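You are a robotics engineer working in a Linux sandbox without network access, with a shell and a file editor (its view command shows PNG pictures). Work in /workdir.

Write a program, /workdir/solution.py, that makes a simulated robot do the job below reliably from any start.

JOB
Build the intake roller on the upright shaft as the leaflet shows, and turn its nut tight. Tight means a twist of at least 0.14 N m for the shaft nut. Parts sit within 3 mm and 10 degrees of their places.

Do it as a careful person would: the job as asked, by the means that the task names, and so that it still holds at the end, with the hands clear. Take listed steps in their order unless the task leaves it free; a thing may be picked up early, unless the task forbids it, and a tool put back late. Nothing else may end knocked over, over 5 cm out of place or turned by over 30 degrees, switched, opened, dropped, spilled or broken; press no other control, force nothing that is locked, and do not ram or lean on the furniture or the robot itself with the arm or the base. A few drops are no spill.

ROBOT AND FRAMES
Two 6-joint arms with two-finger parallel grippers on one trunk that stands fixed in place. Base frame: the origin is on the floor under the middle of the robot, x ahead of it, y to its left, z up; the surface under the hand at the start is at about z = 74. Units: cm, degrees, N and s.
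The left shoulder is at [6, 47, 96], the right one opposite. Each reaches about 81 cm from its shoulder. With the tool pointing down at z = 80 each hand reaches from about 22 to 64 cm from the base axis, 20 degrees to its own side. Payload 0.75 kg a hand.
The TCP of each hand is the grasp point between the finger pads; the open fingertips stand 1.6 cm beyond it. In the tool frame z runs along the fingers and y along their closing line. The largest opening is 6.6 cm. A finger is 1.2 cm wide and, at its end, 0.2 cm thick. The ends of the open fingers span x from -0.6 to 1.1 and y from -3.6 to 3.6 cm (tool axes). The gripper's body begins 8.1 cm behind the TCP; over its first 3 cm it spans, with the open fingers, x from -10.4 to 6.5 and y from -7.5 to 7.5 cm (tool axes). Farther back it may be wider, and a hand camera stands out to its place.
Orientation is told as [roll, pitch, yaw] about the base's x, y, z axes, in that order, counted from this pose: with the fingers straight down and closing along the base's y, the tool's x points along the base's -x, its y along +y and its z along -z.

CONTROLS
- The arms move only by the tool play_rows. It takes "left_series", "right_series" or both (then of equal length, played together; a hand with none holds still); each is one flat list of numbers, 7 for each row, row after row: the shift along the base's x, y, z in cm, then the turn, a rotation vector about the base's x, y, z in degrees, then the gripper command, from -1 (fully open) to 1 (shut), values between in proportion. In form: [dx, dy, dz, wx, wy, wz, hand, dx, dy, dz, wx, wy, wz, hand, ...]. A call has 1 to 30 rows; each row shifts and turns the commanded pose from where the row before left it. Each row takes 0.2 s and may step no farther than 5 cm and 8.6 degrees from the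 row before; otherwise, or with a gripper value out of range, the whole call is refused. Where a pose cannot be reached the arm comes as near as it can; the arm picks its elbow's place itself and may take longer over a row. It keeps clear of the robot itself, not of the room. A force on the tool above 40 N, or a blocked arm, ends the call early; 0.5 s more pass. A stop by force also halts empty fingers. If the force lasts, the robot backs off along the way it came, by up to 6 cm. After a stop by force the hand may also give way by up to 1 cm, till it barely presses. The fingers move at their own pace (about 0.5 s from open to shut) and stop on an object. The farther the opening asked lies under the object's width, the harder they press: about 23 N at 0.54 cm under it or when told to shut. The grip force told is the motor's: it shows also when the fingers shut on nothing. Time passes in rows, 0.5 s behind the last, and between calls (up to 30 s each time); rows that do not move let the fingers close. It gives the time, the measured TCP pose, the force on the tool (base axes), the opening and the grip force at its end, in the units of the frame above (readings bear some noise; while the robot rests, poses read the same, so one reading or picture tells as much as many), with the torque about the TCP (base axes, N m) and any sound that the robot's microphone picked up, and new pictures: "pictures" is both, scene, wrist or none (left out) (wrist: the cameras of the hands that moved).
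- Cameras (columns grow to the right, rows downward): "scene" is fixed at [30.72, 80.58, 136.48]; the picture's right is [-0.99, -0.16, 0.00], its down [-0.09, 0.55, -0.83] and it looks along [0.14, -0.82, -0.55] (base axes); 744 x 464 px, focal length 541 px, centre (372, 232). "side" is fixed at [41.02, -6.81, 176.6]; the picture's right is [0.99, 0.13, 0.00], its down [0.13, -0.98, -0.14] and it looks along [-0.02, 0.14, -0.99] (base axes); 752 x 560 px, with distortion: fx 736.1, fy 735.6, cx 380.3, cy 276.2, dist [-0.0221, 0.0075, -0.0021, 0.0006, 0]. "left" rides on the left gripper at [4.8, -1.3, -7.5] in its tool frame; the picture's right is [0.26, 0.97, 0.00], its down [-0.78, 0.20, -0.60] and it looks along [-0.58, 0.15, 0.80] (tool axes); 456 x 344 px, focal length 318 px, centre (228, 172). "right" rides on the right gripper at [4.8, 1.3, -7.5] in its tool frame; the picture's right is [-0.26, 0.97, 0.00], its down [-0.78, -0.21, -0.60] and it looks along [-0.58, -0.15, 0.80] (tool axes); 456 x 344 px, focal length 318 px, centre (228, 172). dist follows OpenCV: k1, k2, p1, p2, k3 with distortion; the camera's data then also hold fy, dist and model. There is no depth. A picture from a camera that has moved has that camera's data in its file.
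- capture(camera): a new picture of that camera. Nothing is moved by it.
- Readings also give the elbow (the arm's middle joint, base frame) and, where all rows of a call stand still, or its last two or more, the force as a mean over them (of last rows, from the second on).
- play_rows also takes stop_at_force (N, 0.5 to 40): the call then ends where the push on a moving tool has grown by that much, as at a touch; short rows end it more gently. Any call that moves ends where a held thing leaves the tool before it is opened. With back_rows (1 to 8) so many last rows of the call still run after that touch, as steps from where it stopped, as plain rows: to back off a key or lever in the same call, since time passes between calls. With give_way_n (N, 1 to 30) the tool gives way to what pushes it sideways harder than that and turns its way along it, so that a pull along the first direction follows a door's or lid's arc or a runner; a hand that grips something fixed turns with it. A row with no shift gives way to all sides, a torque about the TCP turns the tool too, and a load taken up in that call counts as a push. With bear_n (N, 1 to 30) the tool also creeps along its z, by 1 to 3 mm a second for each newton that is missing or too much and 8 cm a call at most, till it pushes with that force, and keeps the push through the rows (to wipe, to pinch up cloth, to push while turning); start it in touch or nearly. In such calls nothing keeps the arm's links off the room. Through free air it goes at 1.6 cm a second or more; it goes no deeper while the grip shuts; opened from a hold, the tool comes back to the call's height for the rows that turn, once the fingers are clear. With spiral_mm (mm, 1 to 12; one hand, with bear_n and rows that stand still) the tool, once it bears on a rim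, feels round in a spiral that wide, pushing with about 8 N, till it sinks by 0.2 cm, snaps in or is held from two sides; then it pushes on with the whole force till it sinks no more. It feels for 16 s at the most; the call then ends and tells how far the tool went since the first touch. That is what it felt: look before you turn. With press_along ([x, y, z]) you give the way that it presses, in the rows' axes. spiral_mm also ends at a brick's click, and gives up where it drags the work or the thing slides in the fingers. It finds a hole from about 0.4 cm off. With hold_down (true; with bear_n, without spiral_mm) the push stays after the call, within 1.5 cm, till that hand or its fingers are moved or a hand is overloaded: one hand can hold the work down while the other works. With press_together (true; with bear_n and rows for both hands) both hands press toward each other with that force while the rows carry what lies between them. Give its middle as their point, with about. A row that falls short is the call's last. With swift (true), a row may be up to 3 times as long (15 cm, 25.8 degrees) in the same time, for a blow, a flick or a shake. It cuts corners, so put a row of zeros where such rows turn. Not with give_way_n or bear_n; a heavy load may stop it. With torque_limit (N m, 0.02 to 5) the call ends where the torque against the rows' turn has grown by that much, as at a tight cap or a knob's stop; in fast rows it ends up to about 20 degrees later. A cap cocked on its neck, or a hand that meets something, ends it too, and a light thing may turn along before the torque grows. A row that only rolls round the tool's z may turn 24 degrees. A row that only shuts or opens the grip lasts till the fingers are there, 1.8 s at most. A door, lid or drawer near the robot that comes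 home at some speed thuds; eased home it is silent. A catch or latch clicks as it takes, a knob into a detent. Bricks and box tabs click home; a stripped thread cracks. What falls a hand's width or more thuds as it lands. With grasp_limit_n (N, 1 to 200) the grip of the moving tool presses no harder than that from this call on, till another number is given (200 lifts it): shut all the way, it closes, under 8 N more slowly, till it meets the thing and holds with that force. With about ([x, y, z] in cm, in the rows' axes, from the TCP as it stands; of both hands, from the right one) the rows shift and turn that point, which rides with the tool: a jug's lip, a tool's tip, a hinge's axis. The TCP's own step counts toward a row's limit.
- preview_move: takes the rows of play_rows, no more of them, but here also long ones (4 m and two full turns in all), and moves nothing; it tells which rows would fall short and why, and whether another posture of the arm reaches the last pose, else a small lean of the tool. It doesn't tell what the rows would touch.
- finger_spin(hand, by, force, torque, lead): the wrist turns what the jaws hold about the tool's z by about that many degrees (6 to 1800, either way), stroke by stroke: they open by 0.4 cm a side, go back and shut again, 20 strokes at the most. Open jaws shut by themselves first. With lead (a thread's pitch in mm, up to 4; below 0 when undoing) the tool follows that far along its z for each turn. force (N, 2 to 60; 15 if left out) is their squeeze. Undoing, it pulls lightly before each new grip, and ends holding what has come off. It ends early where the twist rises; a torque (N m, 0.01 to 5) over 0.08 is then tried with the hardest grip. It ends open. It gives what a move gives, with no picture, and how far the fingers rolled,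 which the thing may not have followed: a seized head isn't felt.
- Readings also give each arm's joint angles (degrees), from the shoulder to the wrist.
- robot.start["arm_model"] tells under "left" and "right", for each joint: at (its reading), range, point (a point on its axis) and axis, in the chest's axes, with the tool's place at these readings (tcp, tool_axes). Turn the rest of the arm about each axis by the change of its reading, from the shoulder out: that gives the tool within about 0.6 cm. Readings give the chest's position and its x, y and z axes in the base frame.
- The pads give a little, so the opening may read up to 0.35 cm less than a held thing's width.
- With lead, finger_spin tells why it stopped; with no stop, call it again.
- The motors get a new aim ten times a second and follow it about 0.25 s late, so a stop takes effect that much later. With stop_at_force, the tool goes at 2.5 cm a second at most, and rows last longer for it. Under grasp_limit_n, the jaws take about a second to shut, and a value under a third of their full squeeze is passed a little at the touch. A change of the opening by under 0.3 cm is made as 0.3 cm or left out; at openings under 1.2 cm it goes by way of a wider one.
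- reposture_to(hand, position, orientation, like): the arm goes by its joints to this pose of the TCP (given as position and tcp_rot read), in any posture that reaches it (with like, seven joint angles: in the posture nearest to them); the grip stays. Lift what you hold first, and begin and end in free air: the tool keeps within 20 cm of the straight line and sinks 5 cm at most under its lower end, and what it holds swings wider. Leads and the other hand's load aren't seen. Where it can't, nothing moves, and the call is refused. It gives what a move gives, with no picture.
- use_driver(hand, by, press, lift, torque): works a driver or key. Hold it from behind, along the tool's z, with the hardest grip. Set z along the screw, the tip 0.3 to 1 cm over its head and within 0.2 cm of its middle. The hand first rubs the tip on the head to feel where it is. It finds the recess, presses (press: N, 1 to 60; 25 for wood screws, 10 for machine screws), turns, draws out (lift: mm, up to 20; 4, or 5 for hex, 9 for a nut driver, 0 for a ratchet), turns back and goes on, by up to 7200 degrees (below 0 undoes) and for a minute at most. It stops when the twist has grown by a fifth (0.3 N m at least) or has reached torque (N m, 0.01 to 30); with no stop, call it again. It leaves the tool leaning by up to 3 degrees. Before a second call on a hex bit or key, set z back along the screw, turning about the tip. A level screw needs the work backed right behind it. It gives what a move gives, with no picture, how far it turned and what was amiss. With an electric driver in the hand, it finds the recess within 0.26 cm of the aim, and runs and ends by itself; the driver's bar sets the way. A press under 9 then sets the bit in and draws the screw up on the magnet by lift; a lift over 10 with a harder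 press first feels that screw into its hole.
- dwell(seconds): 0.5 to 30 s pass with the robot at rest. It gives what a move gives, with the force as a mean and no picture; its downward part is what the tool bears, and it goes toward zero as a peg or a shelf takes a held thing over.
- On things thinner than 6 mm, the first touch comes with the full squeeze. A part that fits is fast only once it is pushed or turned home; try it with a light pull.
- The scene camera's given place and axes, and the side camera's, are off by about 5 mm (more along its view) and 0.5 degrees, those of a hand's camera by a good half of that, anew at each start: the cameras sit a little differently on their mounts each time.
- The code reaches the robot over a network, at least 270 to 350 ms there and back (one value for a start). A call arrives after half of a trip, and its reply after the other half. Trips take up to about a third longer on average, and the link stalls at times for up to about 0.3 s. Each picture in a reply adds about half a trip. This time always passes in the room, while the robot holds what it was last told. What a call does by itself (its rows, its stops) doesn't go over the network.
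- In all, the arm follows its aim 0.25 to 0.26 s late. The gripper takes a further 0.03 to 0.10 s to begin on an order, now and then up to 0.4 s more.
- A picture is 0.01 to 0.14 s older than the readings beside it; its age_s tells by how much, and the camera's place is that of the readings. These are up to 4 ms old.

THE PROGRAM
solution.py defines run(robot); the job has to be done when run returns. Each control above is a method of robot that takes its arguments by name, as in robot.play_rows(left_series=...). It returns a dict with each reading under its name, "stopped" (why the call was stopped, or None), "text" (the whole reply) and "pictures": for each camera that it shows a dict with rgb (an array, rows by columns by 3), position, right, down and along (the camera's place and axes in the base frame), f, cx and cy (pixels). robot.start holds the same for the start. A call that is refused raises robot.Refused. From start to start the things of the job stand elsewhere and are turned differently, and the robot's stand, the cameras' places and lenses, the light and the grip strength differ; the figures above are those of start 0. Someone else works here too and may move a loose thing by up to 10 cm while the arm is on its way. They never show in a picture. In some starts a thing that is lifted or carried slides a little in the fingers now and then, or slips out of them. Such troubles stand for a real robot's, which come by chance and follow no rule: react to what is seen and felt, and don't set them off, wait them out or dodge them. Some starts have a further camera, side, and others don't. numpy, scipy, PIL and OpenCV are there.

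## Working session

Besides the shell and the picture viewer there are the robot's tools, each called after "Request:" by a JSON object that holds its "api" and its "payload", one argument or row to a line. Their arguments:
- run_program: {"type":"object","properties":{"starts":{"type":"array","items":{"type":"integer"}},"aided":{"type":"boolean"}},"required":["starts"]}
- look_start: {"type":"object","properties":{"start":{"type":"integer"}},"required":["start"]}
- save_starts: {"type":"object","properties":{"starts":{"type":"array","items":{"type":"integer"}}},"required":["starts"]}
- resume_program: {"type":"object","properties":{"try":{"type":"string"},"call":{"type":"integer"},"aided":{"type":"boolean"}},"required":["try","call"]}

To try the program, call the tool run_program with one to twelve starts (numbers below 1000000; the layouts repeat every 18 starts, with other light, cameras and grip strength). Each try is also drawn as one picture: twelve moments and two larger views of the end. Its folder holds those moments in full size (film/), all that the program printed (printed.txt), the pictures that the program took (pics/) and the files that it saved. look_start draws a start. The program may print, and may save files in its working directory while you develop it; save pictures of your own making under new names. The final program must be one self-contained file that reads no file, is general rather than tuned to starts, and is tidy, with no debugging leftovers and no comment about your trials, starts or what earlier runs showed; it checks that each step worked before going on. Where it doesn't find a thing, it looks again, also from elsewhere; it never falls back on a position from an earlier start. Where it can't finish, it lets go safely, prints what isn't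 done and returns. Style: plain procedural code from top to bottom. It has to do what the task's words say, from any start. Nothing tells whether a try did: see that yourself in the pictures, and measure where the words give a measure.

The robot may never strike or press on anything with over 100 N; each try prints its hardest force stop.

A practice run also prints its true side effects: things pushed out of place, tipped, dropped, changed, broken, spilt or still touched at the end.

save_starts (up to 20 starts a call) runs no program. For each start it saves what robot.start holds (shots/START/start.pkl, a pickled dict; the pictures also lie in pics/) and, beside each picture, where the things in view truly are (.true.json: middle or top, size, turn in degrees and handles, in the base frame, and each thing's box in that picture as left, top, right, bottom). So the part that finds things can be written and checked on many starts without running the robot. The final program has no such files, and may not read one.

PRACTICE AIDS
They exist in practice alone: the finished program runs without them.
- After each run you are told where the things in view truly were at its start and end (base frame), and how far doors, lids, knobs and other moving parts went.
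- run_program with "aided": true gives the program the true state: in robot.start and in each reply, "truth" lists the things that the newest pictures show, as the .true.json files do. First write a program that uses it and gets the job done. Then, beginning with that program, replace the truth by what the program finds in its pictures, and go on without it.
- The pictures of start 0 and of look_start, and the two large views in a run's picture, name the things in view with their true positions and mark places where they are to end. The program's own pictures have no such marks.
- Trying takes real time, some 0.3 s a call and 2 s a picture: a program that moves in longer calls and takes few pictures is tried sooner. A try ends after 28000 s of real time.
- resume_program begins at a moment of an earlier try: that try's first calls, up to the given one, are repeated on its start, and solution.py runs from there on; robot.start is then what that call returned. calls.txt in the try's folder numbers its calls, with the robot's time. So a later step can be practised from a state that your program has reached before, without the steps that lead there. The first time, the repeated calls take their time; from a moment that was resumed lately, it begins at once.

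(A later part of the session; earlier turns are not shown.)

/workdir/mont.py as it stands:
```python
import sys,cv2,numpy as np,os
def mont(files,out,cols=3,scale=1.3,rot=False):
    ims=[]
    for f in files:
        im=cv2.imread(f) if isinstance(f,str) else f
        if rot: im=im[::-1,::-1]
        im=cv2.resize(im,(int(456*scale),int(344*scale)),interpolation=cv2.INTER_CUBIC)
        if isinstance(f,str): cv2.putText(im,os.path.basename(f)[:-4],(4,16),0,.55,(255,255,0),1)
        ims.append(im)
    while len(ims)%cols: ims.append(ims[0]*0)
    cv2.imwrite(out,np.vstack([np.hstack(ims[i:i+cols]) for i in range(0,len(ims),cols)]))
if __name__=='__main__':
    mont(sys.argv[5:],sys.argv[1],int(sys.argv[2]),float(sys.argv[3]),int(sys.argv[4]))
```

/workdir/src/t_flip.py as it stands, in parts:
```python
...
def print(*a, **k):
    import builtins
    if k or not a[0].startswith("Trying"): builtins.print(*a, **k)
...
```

Request:
{"api": "run_program", "payload": {
  "starts": [300,301,302,303,304,305,306,307,308,309,310,311]
}}

```text
start 300: the program ran to its end; ended at 1120 s after 650 calls; force stops 0; side effects: none; picture: runs/036_start300/film.png
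truly, at the start (base frame, cm): belt pulley middle [35.7, 1.3, 74.8], turned -31.0 degrees; black spacer middle [57.8, -14.0, 74.8], turned -94.0 degrees; green intake wheel middle [42.0, 29.5, 75.0], turned -66.0 degrees; black spacer middle [55.8, 20.8, 74.8], turned 97.0 degrees; orange star wheel middle [30.9, 11.8, 74.7], turned -75.0 degrees; black spacer middle [50.6, 18.9, 74.8], turned -70.0 degrees; green intake wheel middle [29.0, 34.6, 75.0], turned 164.0 degrees; roller bearing middle [43.5, 18.2, 74.4], turned 5.0 degrees; shaft nut middle [39.0, -12.4, 74.7], turned 5.0 degrees; roller shaft middle [46.0, 8.0, 83.0], turned -90.0 degrees; output carrier middle [39.5, 46.0, 75.8], turned -50.0 degrees; cover nut middle [32.0, 50.0, 74.8], turned -90.0 degrees; output bearing middle [40.0, 54.5, 74.5], turned -90.0 degrees; gearbox cover middle [51.0, 49.5, 74.4], turned -95.0 degrees; cover nut middle [32.5, 57.0, 74.8], turned -90.0 degrees; planet gear middle [33.0, 63.5, 74.5], turned -90.0 degrees
truly, at the end (base frame, cm): belt pulley middle [46.0, 8.0, 78.4], turned -34.0 degrees; black spacer middle [46.0, 8.0, 86.6], turned -87.0 degrees; green intake wheel middle [46.0, 8.0, 81.9], turned -95.0 degrees; black spacer middle [46.0, 8.0, 83.7], turned 75.0 degrees; orange star wheel middle [46.0, 8.0, 85.2], turned -95.0 degrees; black spacer middle [46.0, 7.9, 80.1], turned -105.0 degrees; green intake wheel middle [46.0, 8.0, 88.4], turned -95.0 degrees; roller bearing middle [46.0, 8.0, 89.9], turned -35.0 degrees; shaft nut middle [46.0, 8.0, 91.2], turned 92.0 degrees; axle nut middle [47.0, -47.0, 82.4], turned -90.0 degrees; cover nut middle [32.0, 50.0, 74.8], turned -90.0 degrees; red fork leg middle [47.0, -49.2, 81.2], turned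 -89.0 degrees; output carrier middle [39.5, 46.0, 75.8], turned -50.0 degrees; worn wheel middle [43.0, -32.0, 75.7], turned -90.0 degrees; new wheel middle [47.0, -47.0, 78.9], turned -90.0 degrees; cover nut middle [32.5, 57.0, 74.8], turned -90.0 degrees
Trying again: the pulley is not where it was.
The nut bears a twist of 0.29 N m.
The roller is built.

start 301: the program ran to its end; ended at 1258 s after 766 calls; force stops 0; side effects: none; picture: runs/036_start301/film.png
truly, at the start (base frame, cm): belt pulley middle [36.4, 7.0, 74.8], turned -112.0 degrees; black spacer middle [29.7, -0.4, 74.8], turned 25.0 degrees; green intake wheel middle [48.4, 14.8, 75.0], turned 4.0 degrees; black spacer middle [37.8, 22.3, 74.8], turned -87.0 degrees; orange star wheel middle [38.9, -23.6, 74.7], turned -41.0 degrees; black spacer middle [46.4, 26.7, 74.8], turned 15.0 degrees; green intake wheel middle [27.5, 18.5, 75.0], turned -3.0 degrees; roller bearing middle [41.5, -10.8, 74.4], turned 4.0 degrees; shaft nut middle [50.9, -1.9, 74.7], turned 29.0 degrees; roller shaft middle [41.0, -2.0, 83.0], turned -90.0 degrees; output carrier middle [34.5, 36.0, 75.8], turned -50.0 degrees; cover nut middle [27.0, 40.0, 74.8], turned -90.0 degrees; gearbox cover middle [46.0, 39.5, 74.4], turned -95.0 degrees; roller leaflet middle [66.2, -2.8, 87.3], turned -83.0 degrees; output bearing middle [35.0, 44.5, 74.5], turned -90.0 degrees; cover nut middle [27.5, 47.0, 74.8], turned -90.0 degrees
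truly, at the end (base frame, cm): belt pulley middle [41.0, -2.0, 78.4], turned -157.0 degrees; black spacer middle [41.0, -2.0, 80.1], turned 9.0 degrees; green intake wheel middle [41.0, -2.0, 88.4], turned 23.0 degrees; black spacer middle [41.0, -2.0, 86.6], turned -98.0 degrees; orange star wheel middle [41.0, -2.0, 85.2], turned -97.0 degrees; black spacer middle [41.0, -2.0, 83.7], turned -11.0 degrees; green intake wheel middle [41.0, -2.0, 81.9], turned -37.0 degrees; roller bearing middle [41.0, -2.0, 89.9], turned 26.0 degrees; shaft nut middle [41.0, -2.0, 91.2], turned 91.0 degrees; cover nut middle [27.0, 40.0, 74.8], turned -90.0 degrees; cover nut middle [27.5, 47.0, 74.8], turned -90.0 degrees; output carrier middle [34.5, 36.0, 75.8], turned -50.0 degrees; worn wheel middle [38.0, -42.0, 75.7], turned -90.0 degrees; output bearing middle [35.0, 44.5, 74.5], turned -90.0 degrees; axle nut middle [42.0, -57.0, 82.4], turned -90.0 degrees; planet gear middle [28.0, 53.5, 74.5], turned -90.0 degrees
The nut bears a twist of 0.28 N m.
The roller is built.

start 302: the program ran to its end; ended at 1233 s after 743 calls; force stops 0; side effects: none; picture: runs/036_start302/film.png
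truly, at the start (base frame, cm): belt pulley middle [51.4, -9.8, 74.8], turned 111.0 degrees; black spacer middle [51.2, 22.1, 74.8], turned -12.0 degrees; green intake wheel middle [47.5, 36.3, 75.0], turned -146.0 degrees; black spacer middle [55.2, 14.2, 74.8], turned -49.0 degrees; orange star wheel middle [48.5, 1.0, 74.7], turned 132.0 degrees; black spacer middle [37.2, 8.3, 74.8], turned 114.0 degrees; green intake wheel middle [30.3, 13.5, 75.0], turned -155.0 degrees; roller bearing middle [39.3, -13.1, 74.4], turned -102.0 degrees; shaft nut middle [40.4, -4.2, 74.7], turned 47.0 degrees; roller shaft middle [46.0, 8.0, 83.0], turned -90.0 degrees; worn wheel middle [43.0, -32.0, 75.7], turned -90.0 degrees
truly, at the end (base frame, cm): belt pulley middle [46.0, 8.0, 78.4], turned 143.0 degrees; black spacer middle [46.0, 8.0, 83.7], turned -36.0 degrees; green intake wheel middle [46.0, 8.0, 88.4], turned -157.0 degrees; black spacer middle [46.0, 8.0, 80.1], turned -52.0 degrees; orange star wheel middle [46.0, 8.0, 85.2], turned 142.0 degrees; black spacer middle [46.0, 8.0, 86.6], turned 119.0 degrees; green intake wheel middle [46.0, 8.0, 81.9], turned -158.0 degrees; roller bearing middle [46.0, 8.0, 89.9], turned 86.0 degrees; shaft nut middle [46.0, 8.0, 91.2], turned 125.0 degrees; cover nut middle [32.0, 50.0, 74.8], turned -90.0 degrees; axle nut middle [47.0, -47.0, 82.4], turned -90.0 degrees; output carrier middle [39.5, 46.0, 75.8], turned -50.0 degrees; red fork leg middle [47.0, -49.2, 81.2], turned -89.0 degrees; worn wheel middle [43.0, -32.0, 75.7], turned -90.0 degrees; cover nut middle [32.5, 57.0, 74.8], turned -90.0 degrees; new wheel middle [47.0, -47.0, 78.9], turned -90.0 degrees
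Trying again: the star is not where it was.
Trying again: stopped in row 2 (left hand): the held thing left the tool.
The nut bears a twist of 0.26 N m.
The roller is built.

start 303: the program ran to its end; ended at 1119 s after 719 calls; force stops 0; side effects: none; picture: runs/036_start303/film.png
truly, at the start (base frame, cm): belt pulley middle [36.8, 16.0, 74.8], turned 173.0 degrees; black spacer middle [35.7, 26.0, 74.8], turned -133.0 degrees; green intake wheel middle [41.3, 31.7, 75.0], turned 89.0 degrees; black spacer middle [47.2, 11.1, 74.8], turned 12.0 degrees; orange star wheel middle [33.8, 3.6, 74.7], turned 175.0 degrees; black spacer middle [28.3, -5.4, 74.8], turned -6.0 degrees; green intake wheel middle [45.1, -8.1, 75.0], turned 171.0 degrees; roller bearing middle [61.0, 6.1, 74.4], turned 126.0 degrees; shaft nut middle [46.7, 16.3, 74.7], turned 85.0 degrees; roller shaft middle [46.0, 3.0, 83.0], turned -90.0 degrees; output carrier middle [39.5, 41.0, 75.8], turned -50.0 degrees; cover nut middle [32.0, 45.0, 74.8], turned -90.0 degrees
truly, at the end (base frame, cm): belt pulley middle [46.0, 3.0, 78.4], turned 82.0 degrees; black spacer middle [46.0, 3.0, 83.7], turned 128.0 degrees; green intake wheel middle [46.0, 3.0, 81.9], turned 142.0 degrees; black spacer middle [46.0, 3.0, 86.6], turned 48.0 degrees; orange star wheel middle [46.0, 3.0, 85.2], turned -158.0 degrees; black spacer middle [46.0, 3.0, 80.1], turned 6.0 degrees; green intake wheel middle [46.0, 3.0, 88.4], turned -157.0 degrees; roller bearing middle [46.0, 3.0, 89.9], turned 146.0 degrees; shaft nut middle [46.0, 3.0, 91.2], turned 68.0 degrees; cover nut middle [32.0, 45.0, 74.8], turned -90.0 degrees; output carrier middle [39.5, 41.0, 75.8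], turned -50.0 degrees; cover nut middle [32.5, 52.0, 74.8], turned -90.0 degrees; axle nut middle [47.0, -52.0, 82.4], turned -90.0 degrees; worn wheel middle [43.0, -37.0, 75.7], turned -90.0 degrees; output bearing middle [40.0, 49.5, 74.5], turned -90.0 degrees; red fork leg middle [47.0, -54.2, 81.2], turned -89.0 degrees
Trying again: the wheel is not where it was.
The nut bears a twist of 0.23 N m.
The roller is built.

start 304: the program ran to its end; ended at 1154 s after 692 calls; force stops 0; side effects: none; picture: runs/036_start304/film.png
truly, at the start (base frame, cm): belt pulley middle [34.7, -9.1, 74.8], turned 83.0 degrees; black spacer middle [45.2, 20.0, 74.8], turned -106.0 degrees; green intake wheel middle [45.7, 9.0, 75.0], turned 177.0 degrees; black spacer middle [47.0, -17.9, 74.8], turned 173.0 degrees; orange star wheel middle [55.1, 5.5, 74.7], turned -96.0 degrees; black spacer middle [52.6, -32.5, 74.8], turned -44.0 degrees; green intake wheel middle [33.5, 9.0, 75.0], turned -48.0 degrees; roller bearing middle [65.3, -19.4, 74.4], turned -105.0 degrees; shaft nut middle [42.4, -2.7, 74.7], turned 26.0 degrees; roller shaft middle [51.0, -7.0, 83.0], turned -90.0 degrees; cover nut middle [37.0, 35.0, 74.8], turned -90.0 degrees; output carrier middle [44.5, 31.0, 75.8], turned -50.0 degrees; cover nut middle [37.5, 42.0, 74.8], turned -90.0 degrees; output bearing middle [45.0, 39.5, 74.5], turned -90.0 degrees; gearbox cover middle [56.0, 34.5, 74.4], turned -95.0 degrees
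truly, at the end (base frame, cm): belt pulley middle [51.0, -7.0, 78.4], turned 144.0 degrees; black spacer middle [51.0, -7.0, 86.6], turned 154.0 degrees; green intake wheel middle [51.0, -7.0, 88.4], turned 143.0 degrees; black spacer middle [51.0, -7.0, 80.1], turned -138.0 degrees; orange star wheel middle [51.0, -7.0, 85.2], turned -96.0 degrees; black spacer middle [51.0, -7.0, 83.7], turned 37.0 degrees; green intake wheel middle [51.0, -7.0, 81.9], turned -96.0 degrees; roller bearing middle [51.0, -7.0, 89.9], turned -97.0 degrees; shaft nut middle [51.0, -7.0, 91.2], turned 75.0 degrees; cover nut middle [37.0, 35.0, 74.8], turned -90.0 degrees; cover nut middle [37.5, 42.0, 74.8], turned -90.0 degrees; planet gear middle [38.0, 48.5, 74.5], turned -90.0 degrees; output bearing middle [45.0, 39.5, 74.5], turned -90.0 degrees; output carrier middle [44.5, 31.0, 75.8], turned -50.0 degrees; worn wheel middle [48.0, -47.0, 75.7], turned -90.0 degrees; steering motor middle [52.0, 51.0, 79.6], turned -90.0 degrees
Trying again: the fingers missed the bearing.
The nut bears a twist of 0.26 N m.
The roller is built.

start 305: the program ran to its end; ended at 1210 s after 732 calls; force stops 0; side effects: none; picture: runs/036_start305/film.png
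truly, at the start (base frame, cm): belt pulley middle [29.8, -25.6, 74.8], turned 132.0 degrees; black spacer middle [59.2, -2.4, 74.8], turned -145.0 degrees; green intake wheel middle [58.9, 8.2, 75.0], turned -38.0 degrees; black spacer middle [49.1, -15.2, 74.8], turned -24.0 degrees; orange star wheel middle [61.8, -18.0, 74.7], turned 114.0 degrees; black spacer middle [38.5, 13.1, 74.8], turned 158.0 degrees; green intake wheel middle [29.1, -3.9, 75.0], turned -128.0 degrees; roller bearing middle [46.9, 4.9, 74.4], turned -42.0 degrees; shaft nut middle [43.7, -31.6, 74.7], turned -78.0 degrees; roller shaft middle [46.0, -7.0, 83.0], turned -90.0 degrees; worn wheel middle [43.0, -47.0, 75.7], turned -90.0 degrees; output carrier middle [39.5, 31.0, 75.8], turned -50.0 degrees
truly, at the end (base frame, cm): belt pulley middle [46.0, -7.0, 78.4], turned 26.0 degrees; black spacer middle [46.0, -7.0, 86.6], turned -108.0 degrees; green intake wheel middle [46.0, -7.0, 88.4], turned -34.0 degrees; black spacer middle [46.0, -7.0, 80.1], turned -54.0 degrees; orange star wheel middle [46.0, -7.0, 85.2], turned 146.0 degrees; black spacer middle [46.0, -7.0, 83.7], turned 133.0 degrees; green intake wheel middle [46.0, -7.0, 81.9], turned -154.0 degrees; roller bearing middle [46.0, -7.0, 89.9], turned -34.0 degrees; shaft nut middle [46.0, -7.0, 91.2], turned 10.0 degrees; cover nut middle [32.0, 35.0, 74.8], turned -90.0 degrees; cover nut middle [32.5, 42.0, 74.8], turned -90.0 degrees; planet gear middle [33.0, 48.5, 74.5], turned -90.0 degrees; output bearing middle [40.0, 39.5, 74.5], turned -90.0 degrees; output carrier middle [39.5, 31.0, 75.8], turned -50.0 degrees; worn wheel middle [43.0, -47.0, 75.7], turned -90.0 degrees; steering motor middle [47.0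, 51.0, 79.6], turned -90.0 degrees
The nut bears a twist of 0.30 N m.
The roller is built.

start 306: the program ran to its end; ended at 1155 s after 659 calls; force stops 0; side effects: none; picture: runs/036_start306/film.png
truly, at the start (base frame, cm): belt pulley middle [39.5, 0.5, 74.8], turned -178.0 degrees; black spacer middle [29.9, 10.8, 74.8], turned 72.0 degrees; green intake wheel middle [47.5, 20.9, 75.0], turned 156.0 degrees; black spacer middle [56.9, 36.2, 74.8], turned -22.0 degrees; orange star wheel middle [48.3, -15.5, 74.7], turned -85.0 degrees; black spacer middle [56.2, 31.5, 74.8], turned 69.0 degrees; green intake wheel middle [58.0, 6.0, 75.0], turned 90.0 degrees; roller bearing middle [49.8, -5.3, 74.4], turned -108.0 degrees; shaft nut middle [26.1, 6.1, 74.7], turned 123.0 degrees; roller shaft middle [46.0, 8.0, 83.0], turned -90.0 degrees; worn wheel middle [43.0, -32.0, 75.7], turned -90.0 degrees
truly, at the end (base frame, cm): belt pulley middle [46.0, 8.0, 78.4], turned 143.0 degrees; black spacer middle [46.0, 8.0, 86.6], turned 92.0 degrees; green intake wheel middle [46.0, 8.0, 81.9], turned 143.0 degrees; black spacer middle [46.0, 8.0, 80.1], turned 2.0 degrees; orange star wheel middle [46.0, 8.0, 85.2], turned -37.0 degrees; black spacer middle [46.0, 8.0, 83.7], turned 31.0 degrees; green intake wheel middle [46.0, 8.0, 88.4], turned 143.0 degrees; roller bearing middle [46.0, 8.0, 89.9], turned -96.0 degrees; shaft nut middle [46.0, 8.0, 91.2], turned -90.0 degrees; axle nut middle [47.0, -47.0, 82.4], turned -90.0 degrees; cover nut middle [32.0, 50.0, 74.8], turned -90.0 degrees; red fork leg middle [47.0, -49.2, 81.2], turned -89.0 degrees; output carrier middle [39.5, 46.0, 75.8], turned -50.0 degrees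; worn wheel middle [43.0, -32.0, 75.7], turned -90.0 degrees; new wheel middle [47.0, -47.0, 78.9], turned -90.0 degrees; cover nut middle [32.5, 57.0, 74.8], turned -90.0 degrees
Trying again: the spacer is not where it was.
The nut bears a twist of 0.30 N m.
The roller is built.

start 307: the program ran to its end; ended at 975 s after 584 calls; force stops 0; side effects: none; picture: runs/036_start307/film.png
truly, at the start (base frame, cm): belt pulley middle [43.8, 8.4, 74.8], turned -105.0 degrees; black spacer middle [44.6, -5.8, 74.8], turned -60.0 degrees; green intake wheel middle [30.9, -13.4, 75.0], turned 8.0 degrees; black spacer middle [19.2, 1.1, 74.8], turned -105.0 degrees; orange star wheel middle [37.4, -22.0, 74.7], turned -103.0 degrees; black spacer middle [27.7, 18.2, 74.8], turned 122.0 degrees; green intake wheel middle [45.6, -12.5, 75.0], turned 16.0 degrees; roller bearing middle [23.9, -20.6, 74.4], turned 27.0 degrees; shaft nut middle [43.7, -0.2, 74.7], turned -163.0 degrees; roller shaft middle [36.0, -2.0, 83.0], turned -90.0 degrees; output carrier middle [29.5, 36.0, 75.8], turned -50.0 degrees; roller leaflet middle [65.6, 5.6, 87.3], turned -94.0 degrees; gearbox cover middle [41.0, 39.5, 74.4], turned -95.0 degrees; cover nut middle [22.0, 40.0, 74.8], turned -90.0 degrees; output bearing middle [30.0, 44.5, 74.5], turned -90.0 degrees; worn wheel middle [33.0, -42.0, 75.7], turned -90.0 degrees
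truly, at the end (base frame, cm): belt pulley middle [36.0, -2.0, 78.4], turned -96.0 degrees; black spacer middle [36.0, -2.0, 80.1], turned -100.0 degrees; green intake wheel middle [36.0, -2.0, 88.4], turned 24.0 degrees; black spacer middle [36.0, -2.0, 83.7], turned 124.0 degrees; orange star wheel middle [36.0, -2.0, 85.2], turned -95.0 degrees; black spacer middle [36.0, -2.0, 86.6], turned 96.0 degrees; green intake wheel middle [36.0, -2.0, 81.9], turned 24.0 degrees; roller bearing middle [36.0, -2.0, 89.9], turned -33.0 degrees; shaft nut middle [36.0, -2.0, 91.2], turned -138.0 degrees; cover nut middle [22.0, 40.0, 74.8], turned -90.0 degrees; output carrier middle [29.5, 36.0, 75.8], turned -50.0 degrees; cover nut middle [22.5, 47.0, 74.8], turned -90.0 degrees; worn wheel middle [33.0, -42.0, 75.7], turned -90.0 degrees; output bearing middle [30.0, 44.5, 74.5], turned -90.0 degrees; axle nut middle [37.0, -57.0, 82.4], turned -90.0 degrees; planet gear middle [23.0, 53.5, 74.5], turned -90.0 degrees
The nut bears a twist of 0.19 N m.
The roller is built.

start 308: the program ran to its end; ended at 1103 s after 643 calls; force stops 0; side effects: none; picture: runs/036_start308/film.png
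truly, at the start (base frame, cm): belt pulley middle [32.9, 22.0, 74.8], turned 62.0 degrees; black spacer middle [27.4, -1.7, 74.8], turned 111.0 degrees; green intake wheel middle [43.6, 19.4, 75.0], turned -54.0 degrees; black spacer middle [26.0, -8.8, 74.8], turned -37.0 degrees; orange star wheel middle [46.4, -23.3, 74.7], turned -92.0 degrees; black spacer middle [35.9, -14.2, 74.8], turned -15.0 degrees; green intake wheel middle [43.8, 6.9, 75.0], turned -8.0 degrees; roller bearing middle [23.1, -27.1, 74.4], turned 164.0 degrees; shaft nut middle [37.4, 8.2, 74.7], turned -102.0 degrees; roller shaft middle [36.0, -2.0, 83.0], turned -90.0 degrees; output carrier middle [29.5, 36.0, 75.8], turned -50.0 degrees; gearbox cover middle [41.0, 39.5, 74.4], turned -95.0 degrees; cover nut middle [22.0, 40.0, 74.8], turned -90.0 degrees; output bearing middle [30.0, 44.5, 74.5], turned -90.0 degrees; cover nut middle [22.5, 47.0, 74.8], turned -90.0 degrees; worn wheel middle [33.0, -42.0, 75.7], turned -90.0 degrees
truly, at the end (base frame, cm): belt pulley middle [36.0, -2.0, 78.4], turned 83.0 degrees; black spacer middle [36.0, -2.0, 86.6], turned 101.0 degrees; green intake wheel middle [36.0, -2.0, 88.4], turned -37.0 degrees; black spacer middle [36.0, -2.0, 83.7], turned -77.0 degrees; orange star wheel middle [36.0, -2.0, 85.2], turned -37.0 degrees; black spacer middle [36.0, -2.0, 80.1], turned 2.0 degrees; green intake wheel middle [36.0, -2.0, 81.9], turned -37.0 degrees; roller bearing middle [36.0, -2.0, 89.9], turned 24.0 degrees; shaft nut middle [36.0, -2.0, 91.2], turned 48.0 degrees; cover nut middle [22.0, 40.0, 74.8], turned -90.0 degrees; output carrier middle [29.5, 36.0, 75.8], turned -50.0 degrees; cover nut middle [22.5, 47.0, 74.8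], turned -90.0 degrees; worn wheel middle [33.0, -42.0, 75.7], turned -90.0 degrees; output bearing middle [30.0, 44.5, 74.5], turned -90.0 degrees; planet gear middle [23.0, 53.5, 74.5], turned -90.0 degrees; red fork leg middle [37.0, -59.2, 81.2], turned -89.0 degrees
The nut bears a twist of 0.18 N m.
The roller is built.

start 309: the program ran to its end; ended at 991 s after 594 calls; force stops 0; side effects: none; picture: runs/036_start309/film.png
truly, at the start (base frame, cm): belt pulley middle [31.8, 1.4, 74.8], turned -68.0 degrees; black spacer middle [30.4, 27.0, 74.8], turned -17.0 degrees; green intake wheel middle [49.2, 1.3, 75.0], turned -33.0 degrees; black spacer middle [57.3, 17.0, 74.8], turned 122.0 degrees; orange star wheel middle [55.7, -7.6, 74.7], turned 89.0 degrees; black spacer middle [38.3, 42.2, 74.8], turned 140.0 degrees; green intake wheel middle [45.3, 28.1, 75.0], turned 14.0 degrees; roller bearing middle [37.8, -8.3, 74.4], turned -152.0 degrees; shaft nut middle [42.6, -13.9, 74.7], turned -143.0 degrees; roller shaft middle [46.0, 13.0, 83.0], turned -90.0 degrees; worn wheel middle [43.0, -27.0, 75.7], turned -90.0 degrees; axle nut middle [47.0, -42.0, 82.4], turned -90.0 degrees; new wheel middle [47.0, -42.0, 78.9], turned -90.0 degrees; red fork leg middle [47.0, -44.2, 81.2], turned -89.0 degrees
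truly, at the end (base frame, cm): belt pulley middle [46.0, 13.0, 78.4], turned -35.0 degrees; black spacer middle [46.0, 13.0, 83.7], turned -24.0 degrees; green intake wheel middle [46.0, 13.0, 88.4], turned -95.0 degrees; black spacer middle [46.0, 13.0, 86.6], turned 130.0 degrees; orange star wheel middle [46.0, 13.0, 85.2], turned 85.0 degrees; black spacer middle [46.0, 13.0, 80.1], turned 96.0 degrees; green intake wheel middle [46.0, 13.0, 81.9], turned 25.0 degrees; roller bearing middle [46.0, 13.0, 89.9], turned -154.0 degrees; shaft nut middle [46.0, 13.0, 91.2], turned -17.0 degrees; axle nut middle [47.0, -42.0, 82.4], turned -90.0 degrees; red fork leg middle [47.0, -44.2, 81.2], turned -89.0 degrees; cover nut middle [32.0, 55.0, 74.8], turned -90.0 degrees; new wheel middle [47.0, -42.0, 78.9], turned -90.0 degrees; output carrier middle [39.5, 51.0, 75.8], turned -50.0 degrees; worn wheel middle [43.0, -27.0, 75.7], turned -90.0 degrees; output bearing middle [40.0, 59.5, 74.5], turned -90.0 degrees
The nut bears a twist of 0.27 N m.
The roller is built.

start 310: the program ran to its end; ended at 1096 s after 687 calls; force stops 0; side effects: none; picture: runs/036_start310/film.png
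truly, at the start (base frame, cm): belt pulley middle [59.5, -23.7, 74.8], turned -113.0 degrees; black spacer middle [60.3, -12.3, 74.8], turned 58.0 degrees; green intake wheel middle [40.4, 7.9, 75.0], turned 138.0 degrees; black spacer middle [55.9, -0.8, 74.8], turned -29.0 degrees; orange star wheel middle [51.5, -25.8, 74.7], turned -116.0 degrees; black spacer middle [55.3, 24.4, 74.8], turned -31.0 degrees; green intake wheel middle [29.2, 9.1, 75.0], turned -109.0 degrees; roller bearing middle [37.8, -21.7, 74.4], turned 169.0 degrees; shaft nut middle [31.4, -3.5, 74.7], turned -89.0 degrees; roller shaft middle [46.0, -2.0, 83.0], turned -90.0 degrees; worn wheel middle [43.0, -42.0, 75.7], turned -90.0 degrees; output carrier middle [39.5, 36.0, 75.8], turned -50.0 degrees; cover nut middle [32.0, 40.0, 74.8], turned -90.0 degrees
truly, at the end (base frame, cm): belt pulley middle [46.0, -2.0, 78.4], turned -95.0 degrees; black spacer middle [46.0, -2.0, 80.1], turned 75.0 degrees; green intake wheel middle [46.0, -2.0, 88.4], turned 145.0 degrees; black spacer middle [46.0, -2.0, 86.6], turned 51.0 degrees; orange star wheel middle [46.0, -2.0, 85.2], turned -35.0 degrees; black spacer middle [46.0, -2.0, 83.7], turned -73.0 degrees; green intake wheel middle [46.0, -2.0, 81.9], turned -155.0 degrees; roller bearing middle [46.0, -2.0, 89.9], turned 86.0 degrees; shaft nut middle [46.0, -2.0, 91.2], turned -102.0 degrees; cover nut middle [32.0, 40.0, 74.8], turned -90.0 degrees; cover nut middle [32.5, 47.0, 74.8], turned -90.0 degrees; output carrier middle [39.5, 36.0, 75.8], turned -50.0 degrees; output bearing middle [40.0, 44.5, 74.5], turned -90.0 degrees; planet gear middle [33.0, 53.5, 74.5], turned -90.0 degrees; worn wheel middle [43.0, -42.0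, 75.7], turned -90.0 degrees; axle nut middle [47.0, -57.0, 82.4], turned -90.0 degrees
The nut bears a twist of 0.22 N m.
The roller is built.

start 311: the program ran to its end; ended at 1230 s after 787 calls; force stops 0; side effects: none; picture: runs/036_start311/film.png
truly, at the start (base frame, cm): belt pulley middle [34.7, -15.1, 74.8], turned 34.0 degrees; black spacer middle [62.0, 24.0, 74.8], turned 152.0 degrees; green intake wheel middle [37.1, 5.5, 75.0], turned 51.0 degrees; black spacer middle [54.6, 25.9, 74.8], turned 93.0 degrees; orange star wheel middle [45.3, -16.9, 74.7], turned -166.0 degrees; black spacer middle [41.8, 17.3, 74.8], turned -156.0 degrees; green intake wheel middle [42.1, 24.7, 75.0], turned 78.0 degrees; roller bearing middle [45.5, 11.1, 74.4], turned -130.0 degrees; shaft nut middle [59.4, -12.2, 74.7], turned 159.0 degrees; roller shaft middle [51.0, 3.0, 83.0], turned -90.0 degrees; output carrier middle [44.5, 41.0, 75.8], turned -50.0 degrees; cover nut middle [37.0, 45.0, 74.8], turned -90.0 degrees
truly, at the end (base frame, cm): belt pulley middle [51.0, 3.0, 78.4], turned 22.0 degrees; black spacer middle [51.0, 3.0, 80.1], turned 84.0 degrees; green intake wheel middle [51.0, 3.0, 88.4], turned -36.0 degrees; black spacer middle [51.0, 3.0, 83.7], turned 10.0 degrees; orange star wheel middle [51.0, 3.0, 85.2], turned 143.0 degrees; black spacer middle [51.0, 3.0, 86.6], turned -106.0 degrees; green intake wheel middle [51.0, 3.0, 81.9], turned 143.0 degrees; roller bearing middle [51.0, 3.0, 89.9], turned -94.0 degrees; shaft nut middle [51.0, 3.0, 91.2], turned -64.0 degrees; cover nut middle [37.0, 45.0, 74.8], turned -90.0 degrees; cover nut middle [37.5, 52.0, 74.8], turned -90.0 degrees; output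 carrier middle [44.5, 41.0, 75.8], turned -50.0 degrees; worn wheel middle [48.0, -37.0, 75.7], turned -90.0 degrees; axle nut middle [52.0, -52.0, 82.4], turned -90.0 degrees; output bearing middle [45.0, 49.5, 74.5], turned -90.0 degrees; planet gear middle [38.0, 58.5, 74.5], turned -90.0 degrees
The nut bears a twist of 0.18 N m.
The roller is built.
```

View /workdir/runs/036_start304/film.png

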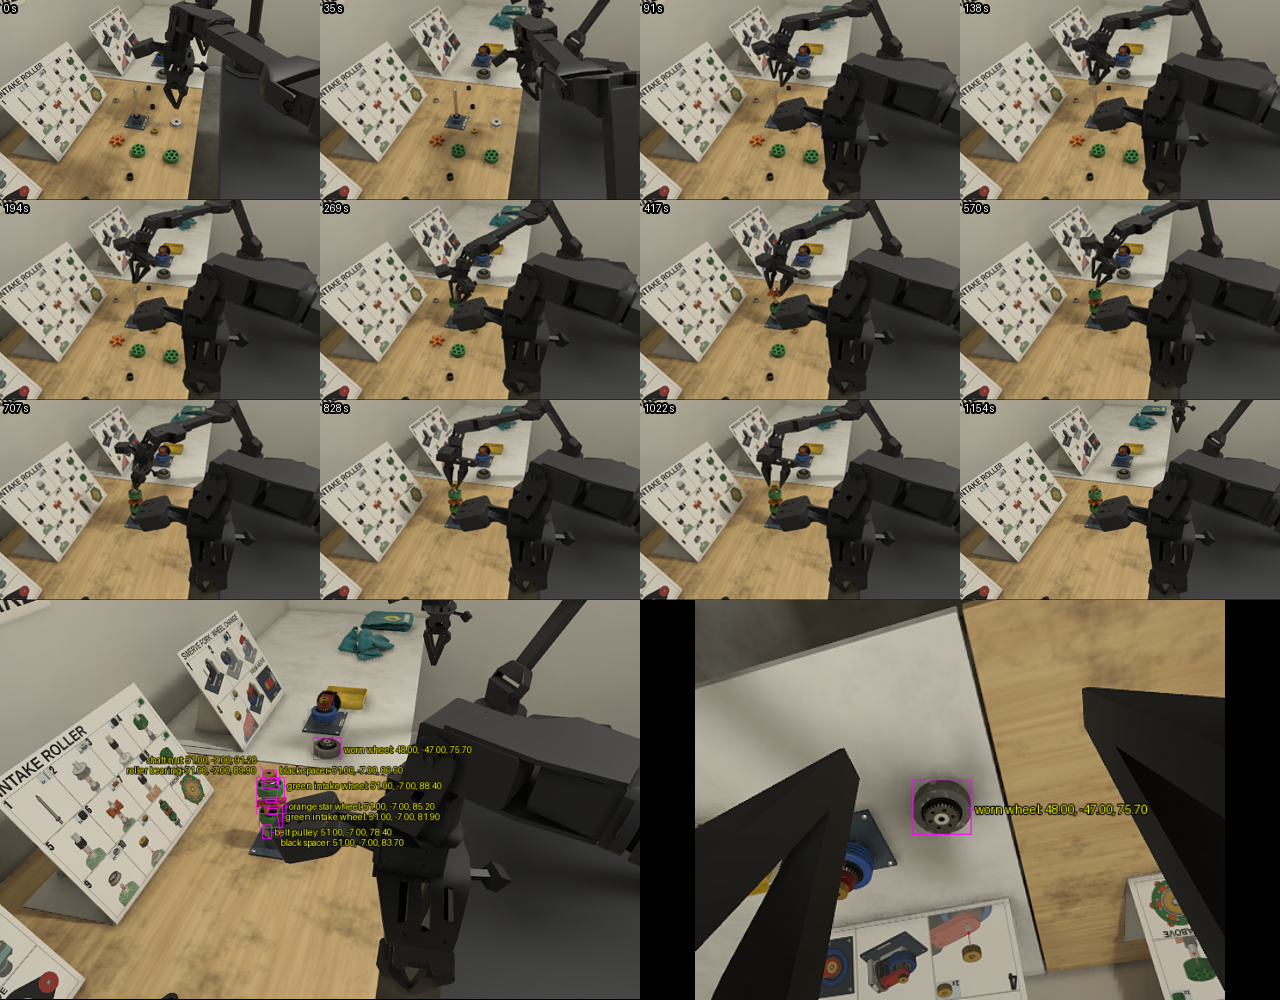

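```bash
cd /workdir; for s in 302 304; do echo == $s; grep -n -E 'reposture|preview' runs/036_start$s/calls.txt | tr '\n' ';'; echo; ls runs/036_start$s/pics | grep png | sed 's/_right.png/r/;s/_left.png/l/' | tail -n +23 | tr '\n' ' '; echo; done
```

```text
== 302
1:1 1.8 s reposture_to;2:2 4.1 s reposture_to;253:253 420.7 s preview_move;254:254 421.0 s preview_move;255:255 421.3 s preview_move;256:256 421.6 s preview_move;263:263 436.7 s preview_move;264:264 437.0 s preview_move;265:265 437.3 s preview_move;266:266 437.6 s preview_move;267:267 437.9 s preview_move;268:268 438.2 s preview_move;275:275 458.1 s preview_move;276:276 458.4 s preview_move;406:406 650.9 s reposture_to;
052r 054r 057r 059r 064l 066l 069l 071l 074l 076l 080r 084r 093r 096r 098r 109l 113l 118l 121l 123l 128l 135l 146l 148l 151l 159l 161l 164l 168l 176l 187l 189l 193l 198l 200l 203l 207l 214l 225l 228l 231l 236l 238l 241l 245l 252l 263l 267r 270r 275r 277r 279r 289l 298l 300l 302l 310l 313l 315l 319l 323l 329l 331l 333l 337l 345l 353l 355l 359l 365l 367l 369l 373l 381l 388l 390l 393l 398l 401l 403l 407l 414l 420l 423l 426l 431l 433l 435l 439l 442l 447l 456l 458l 460l 462l 464l 469l 472l 478l 481l 490l 492l 494l 496l 498l 500l 503l 506l 512l 514l 516l 520l 527l 531l 534l 537l 542l 544l 546l 550l 553l 557l 563l 569l 574l 597l 617l 637l 674l 706l 725l 799l 
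== 304
1:1 1.7 s reposture_to;2:2 3.8 s reposture_to;
052r 054r 057r 059r 064r 066r 069r 071r 074r 076r 079r 082r 088r 091r 093r 098r 106r 118r 121r 124r 132r 134r 137r 141r 149r 160r 163r 166r 171r 174r 176r 180r 188r 199r 201r 205r 210r 212r 215r 219r 226r 237r 241l 244l 249l 252l 254l 264r 267r 273r 275r 278r 282r 289r 298r 301l 305l 311l 313l 315l 325r 328r 336r 338r 340r 344r 351r 359r 361r 364r 371r 373r 375r 379r 386r 393r 395r 398r 409r 411r 414r 416r 418r 420r 422r 425r 432r 434r 436r 440r 447r 451r 454r 457r 464r 466r 468r 472r 477r 484r 489r 517r 546r 575r 616r 661r 667r 747r 
```

```bash
cd /workdir; P=runs/036_start304/pics; Q=runs/036_start302/pics; python3 mont.py v/m.png 4 0.72 0 $P/409_right.png $P/411_right.png $P/414_right.png $P/416_right.png $P/422_right.png $P/425_right.png $P/432_right.png $P/434_right.png $Q/398_left.png $Q/401_left.png $Q/403_left.png $Q/407_left.png $Q/414_left.png $Q/420_left.png $Q/423_left.png $Q/426_left.png; sed -n '396,412p' runs/036_start304/calls.txt | tr '\n' ';'; P=runs/036_start304/pics; python3 mont.py v/m2.png 4 0.72 0 $P/386_right.png $P/393_right.png $P/395_right.png $P/398_right.png
```

```text
396 656.0 s play_rows;397 657.2 s play_rows;398 658.4 s play_rows;399 659.5 s play_rows;400 661.2 s play_rows;401 662.9 s play_rows;402 664.9 s play_rows;403 665.9 s play_rows;404 669.9 s play_rows;405 671.0 s play_rows;406 672.3 s play_rows;407 673.5 s play_rows;408 674.5 s play_rows;409 675.9 s play_rows;410 677.1 s play_rows;411 678.3 s play_rows;412 679.6 s play_rows;
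```

View /workdir/v/m.png

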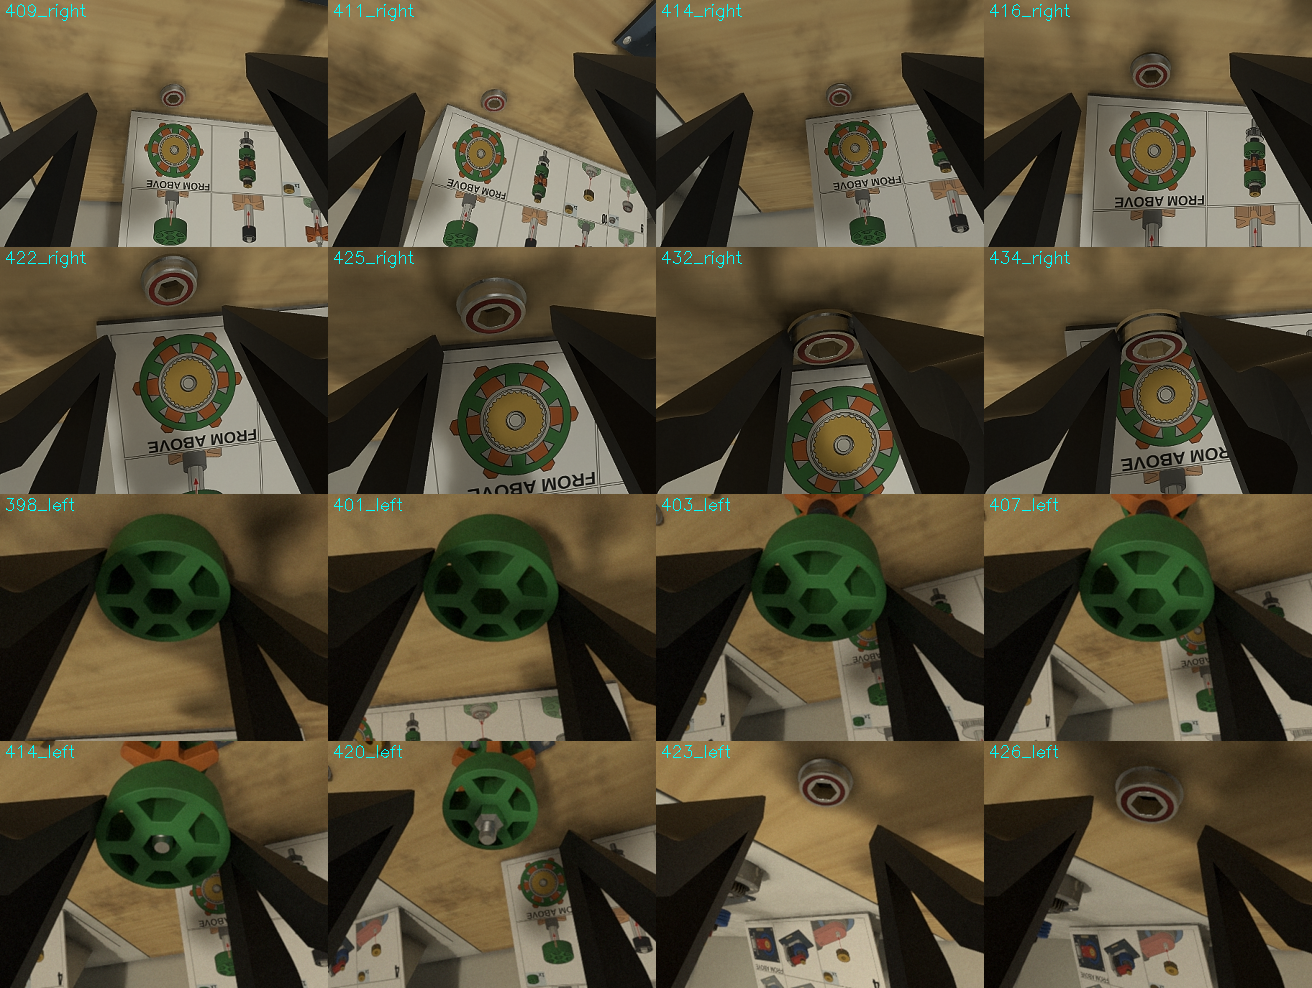

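```bash
cd /workdir; Q=runs/036_start302/pics; python3 mont.py v/m.png 4 0.62 0 $Q/431_left.png $Q/433_left.png $Q/435_left.png $Q/439_left.png $Q/442_left.png $Q/447_left.png $Q/456_left.png $Q/458_left.png $Q/464_left.png $Q/469_left.png $Q/472_left.png $Q/478_left.png $Q/481_left.png $Q/490_left.png $Q/492_left.png $Q/494_left.png $Q/500_left.png $Q/503_left.png $Q/506_left.png $Q/512_left.png
```

```text
(no output)
```

View /workdir/v/m.png

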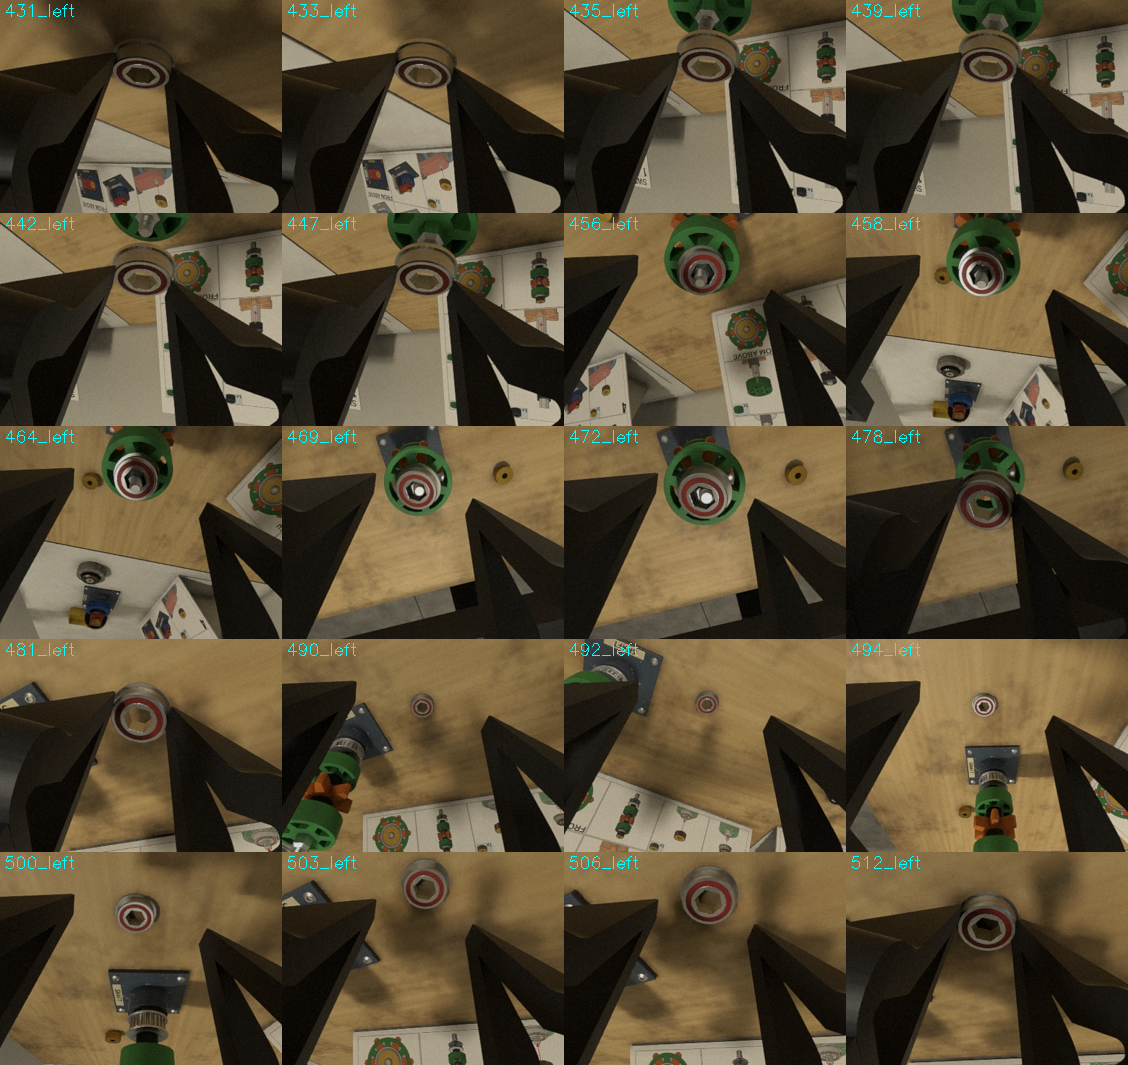

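```bash
cd /workdir; cat > t39.py <<'E'
import re,glob,numpy as np,sys,collections
H={'bearing':.9,'nut':1.3,'star':1.4,'pulley':1.7,'spacer':1.6,'wheel':2.0}
R=collections.defaultdict(list)
for f in sorted(glob.glob('runs/0[23][0-9]_*/dbg.txt')):
    if f[5:8] not in sys.argv[1:]: continue
    L=[l for l in open(f) if not l.startswith(('  steer','   keep'))]; n=9
    for l in L:
        if l.startswith('PICK'):
            w=l.split(); kind,lean,tilt=w[1],int(w[4]),int(w[6]); n=0
        if l.startswith('load'):
            n+=1
            v=[np.array(x.split(),float) for x in re.findall(r'\[([^\]]*)\]',l)]
            if n==1 and tilt<5:
                h=v[0]+v[2]; c=np.cos(np.radians(lean)); s=np.sin(np.radians(lean))
                up=(h[2]-1.6)/c
                R[kind,lean].append((H[kind]-up,h[0]-up*s,float(l.split()[-1])))
for k in sorted(R):
    if k[0] in('bearing','nut','pulley'):
        a=np.array(R[k]); print(k,len(a),'overlap',a[:,0].mean().round(2),a[:,0].min().round(2),a[:,0].max().round(2),'x',a[:,1].mean().round(2),a[:,1].std().round(2),'width',a[:,2].min(),a[:,2].max())
E
python3 t39.py 028 029 030 031 034 035
```

```text
('bearing', -35) 16 overlap 0.39 0.2 0.61 x -0.19 0.11 width 2.71 2.77
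('bearing', 0) 8 overlap 1.58 0.25 5.09 x -0.04 0.29 width 2.72 2.76
('bearing', 5) 2 overlap 1.43 0.59 2.27 x 0.06 0.25 width 2.73 2.74
('bearing', 10) 19 overlap 1.08 0.45 2.72 x 0.1 0.2 width 2.72 2.89
('bearing', 15) 2 overlap 1.68 0.63 2.72 x 0.35 0.33 width 2.73 3.06
('bearing', 20) 9 overlap 0.44 0.35 0.59 x 0.14 0.07 width 2.71 2.75
('bearing', 25) 7 overlap 0.76 0.34 2.91 x 0.13 0.19 width 2.71 2.75
('bearing', 30) 18 overlap 0.27 0.14 0.42 x -0.12 0.16 width 2.7 2.76
('nut', -10) 1 overlap 2.27 2.27 2.27 x 0.05 0.0 width 2.5 2.5
('nut', 0) 4 overlap 1.56 0.94 2.88 x -0.01 0.1 width 2.45 2.53
('nut', 5) 8 overlap 1.59 0.89 3.06 x -0.03 0.18 width 2.48 2.53
('nut', 10) 10 overlap 1.83 0.82 3.9 x 0.24 0.24 width 2.48 2.53
('nut', 15) 2 overlap 0.86 0.82 0.9 x 0.21 0.16 width 2.48 2.51
('nut', 20) 9 overlap 0.88 0.75 1.01 x 0.18 0.09 width 2.48 2.52
('nut', 25) 8 overlap 1.07 0.65 2.64 x 0.2 0.16 width 2.48 2.49
('nut', 30) 10 overlap 1.01 0.6 3.25 x 0.28 0.25 width 2.48 2.53
('nut', 40) 1 overlap 0.66 0.66 0.66 x 0.16 0.0 width 2.48 2.48
('pulley', 0) 9 overlap 2.17 1.4 4.21 x -0.24 0.26 width 3.95 4.18
('pulley', 5) 6 overlap 2.19 1.4 4.0 x -0.09 0.19 width 3.96 4.03
('pulley', 10) 10 overlap 1.78 1.28 3.51 x 0.1 0.21 width 3.98 4.05
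('pulley', 15) 7 overlap 2.22 1.35 4.31 x 0.14 0.22 width 4.01 4.16
('pulley', 20) 9 overlap 1.24 1.13 1.33 x 0.14 0.1 width 4.04 4.17
('pulley', 30) 14 overlap 1.42 0.83 3.41 x 0.11 0.31 width 4.02 4.2
```

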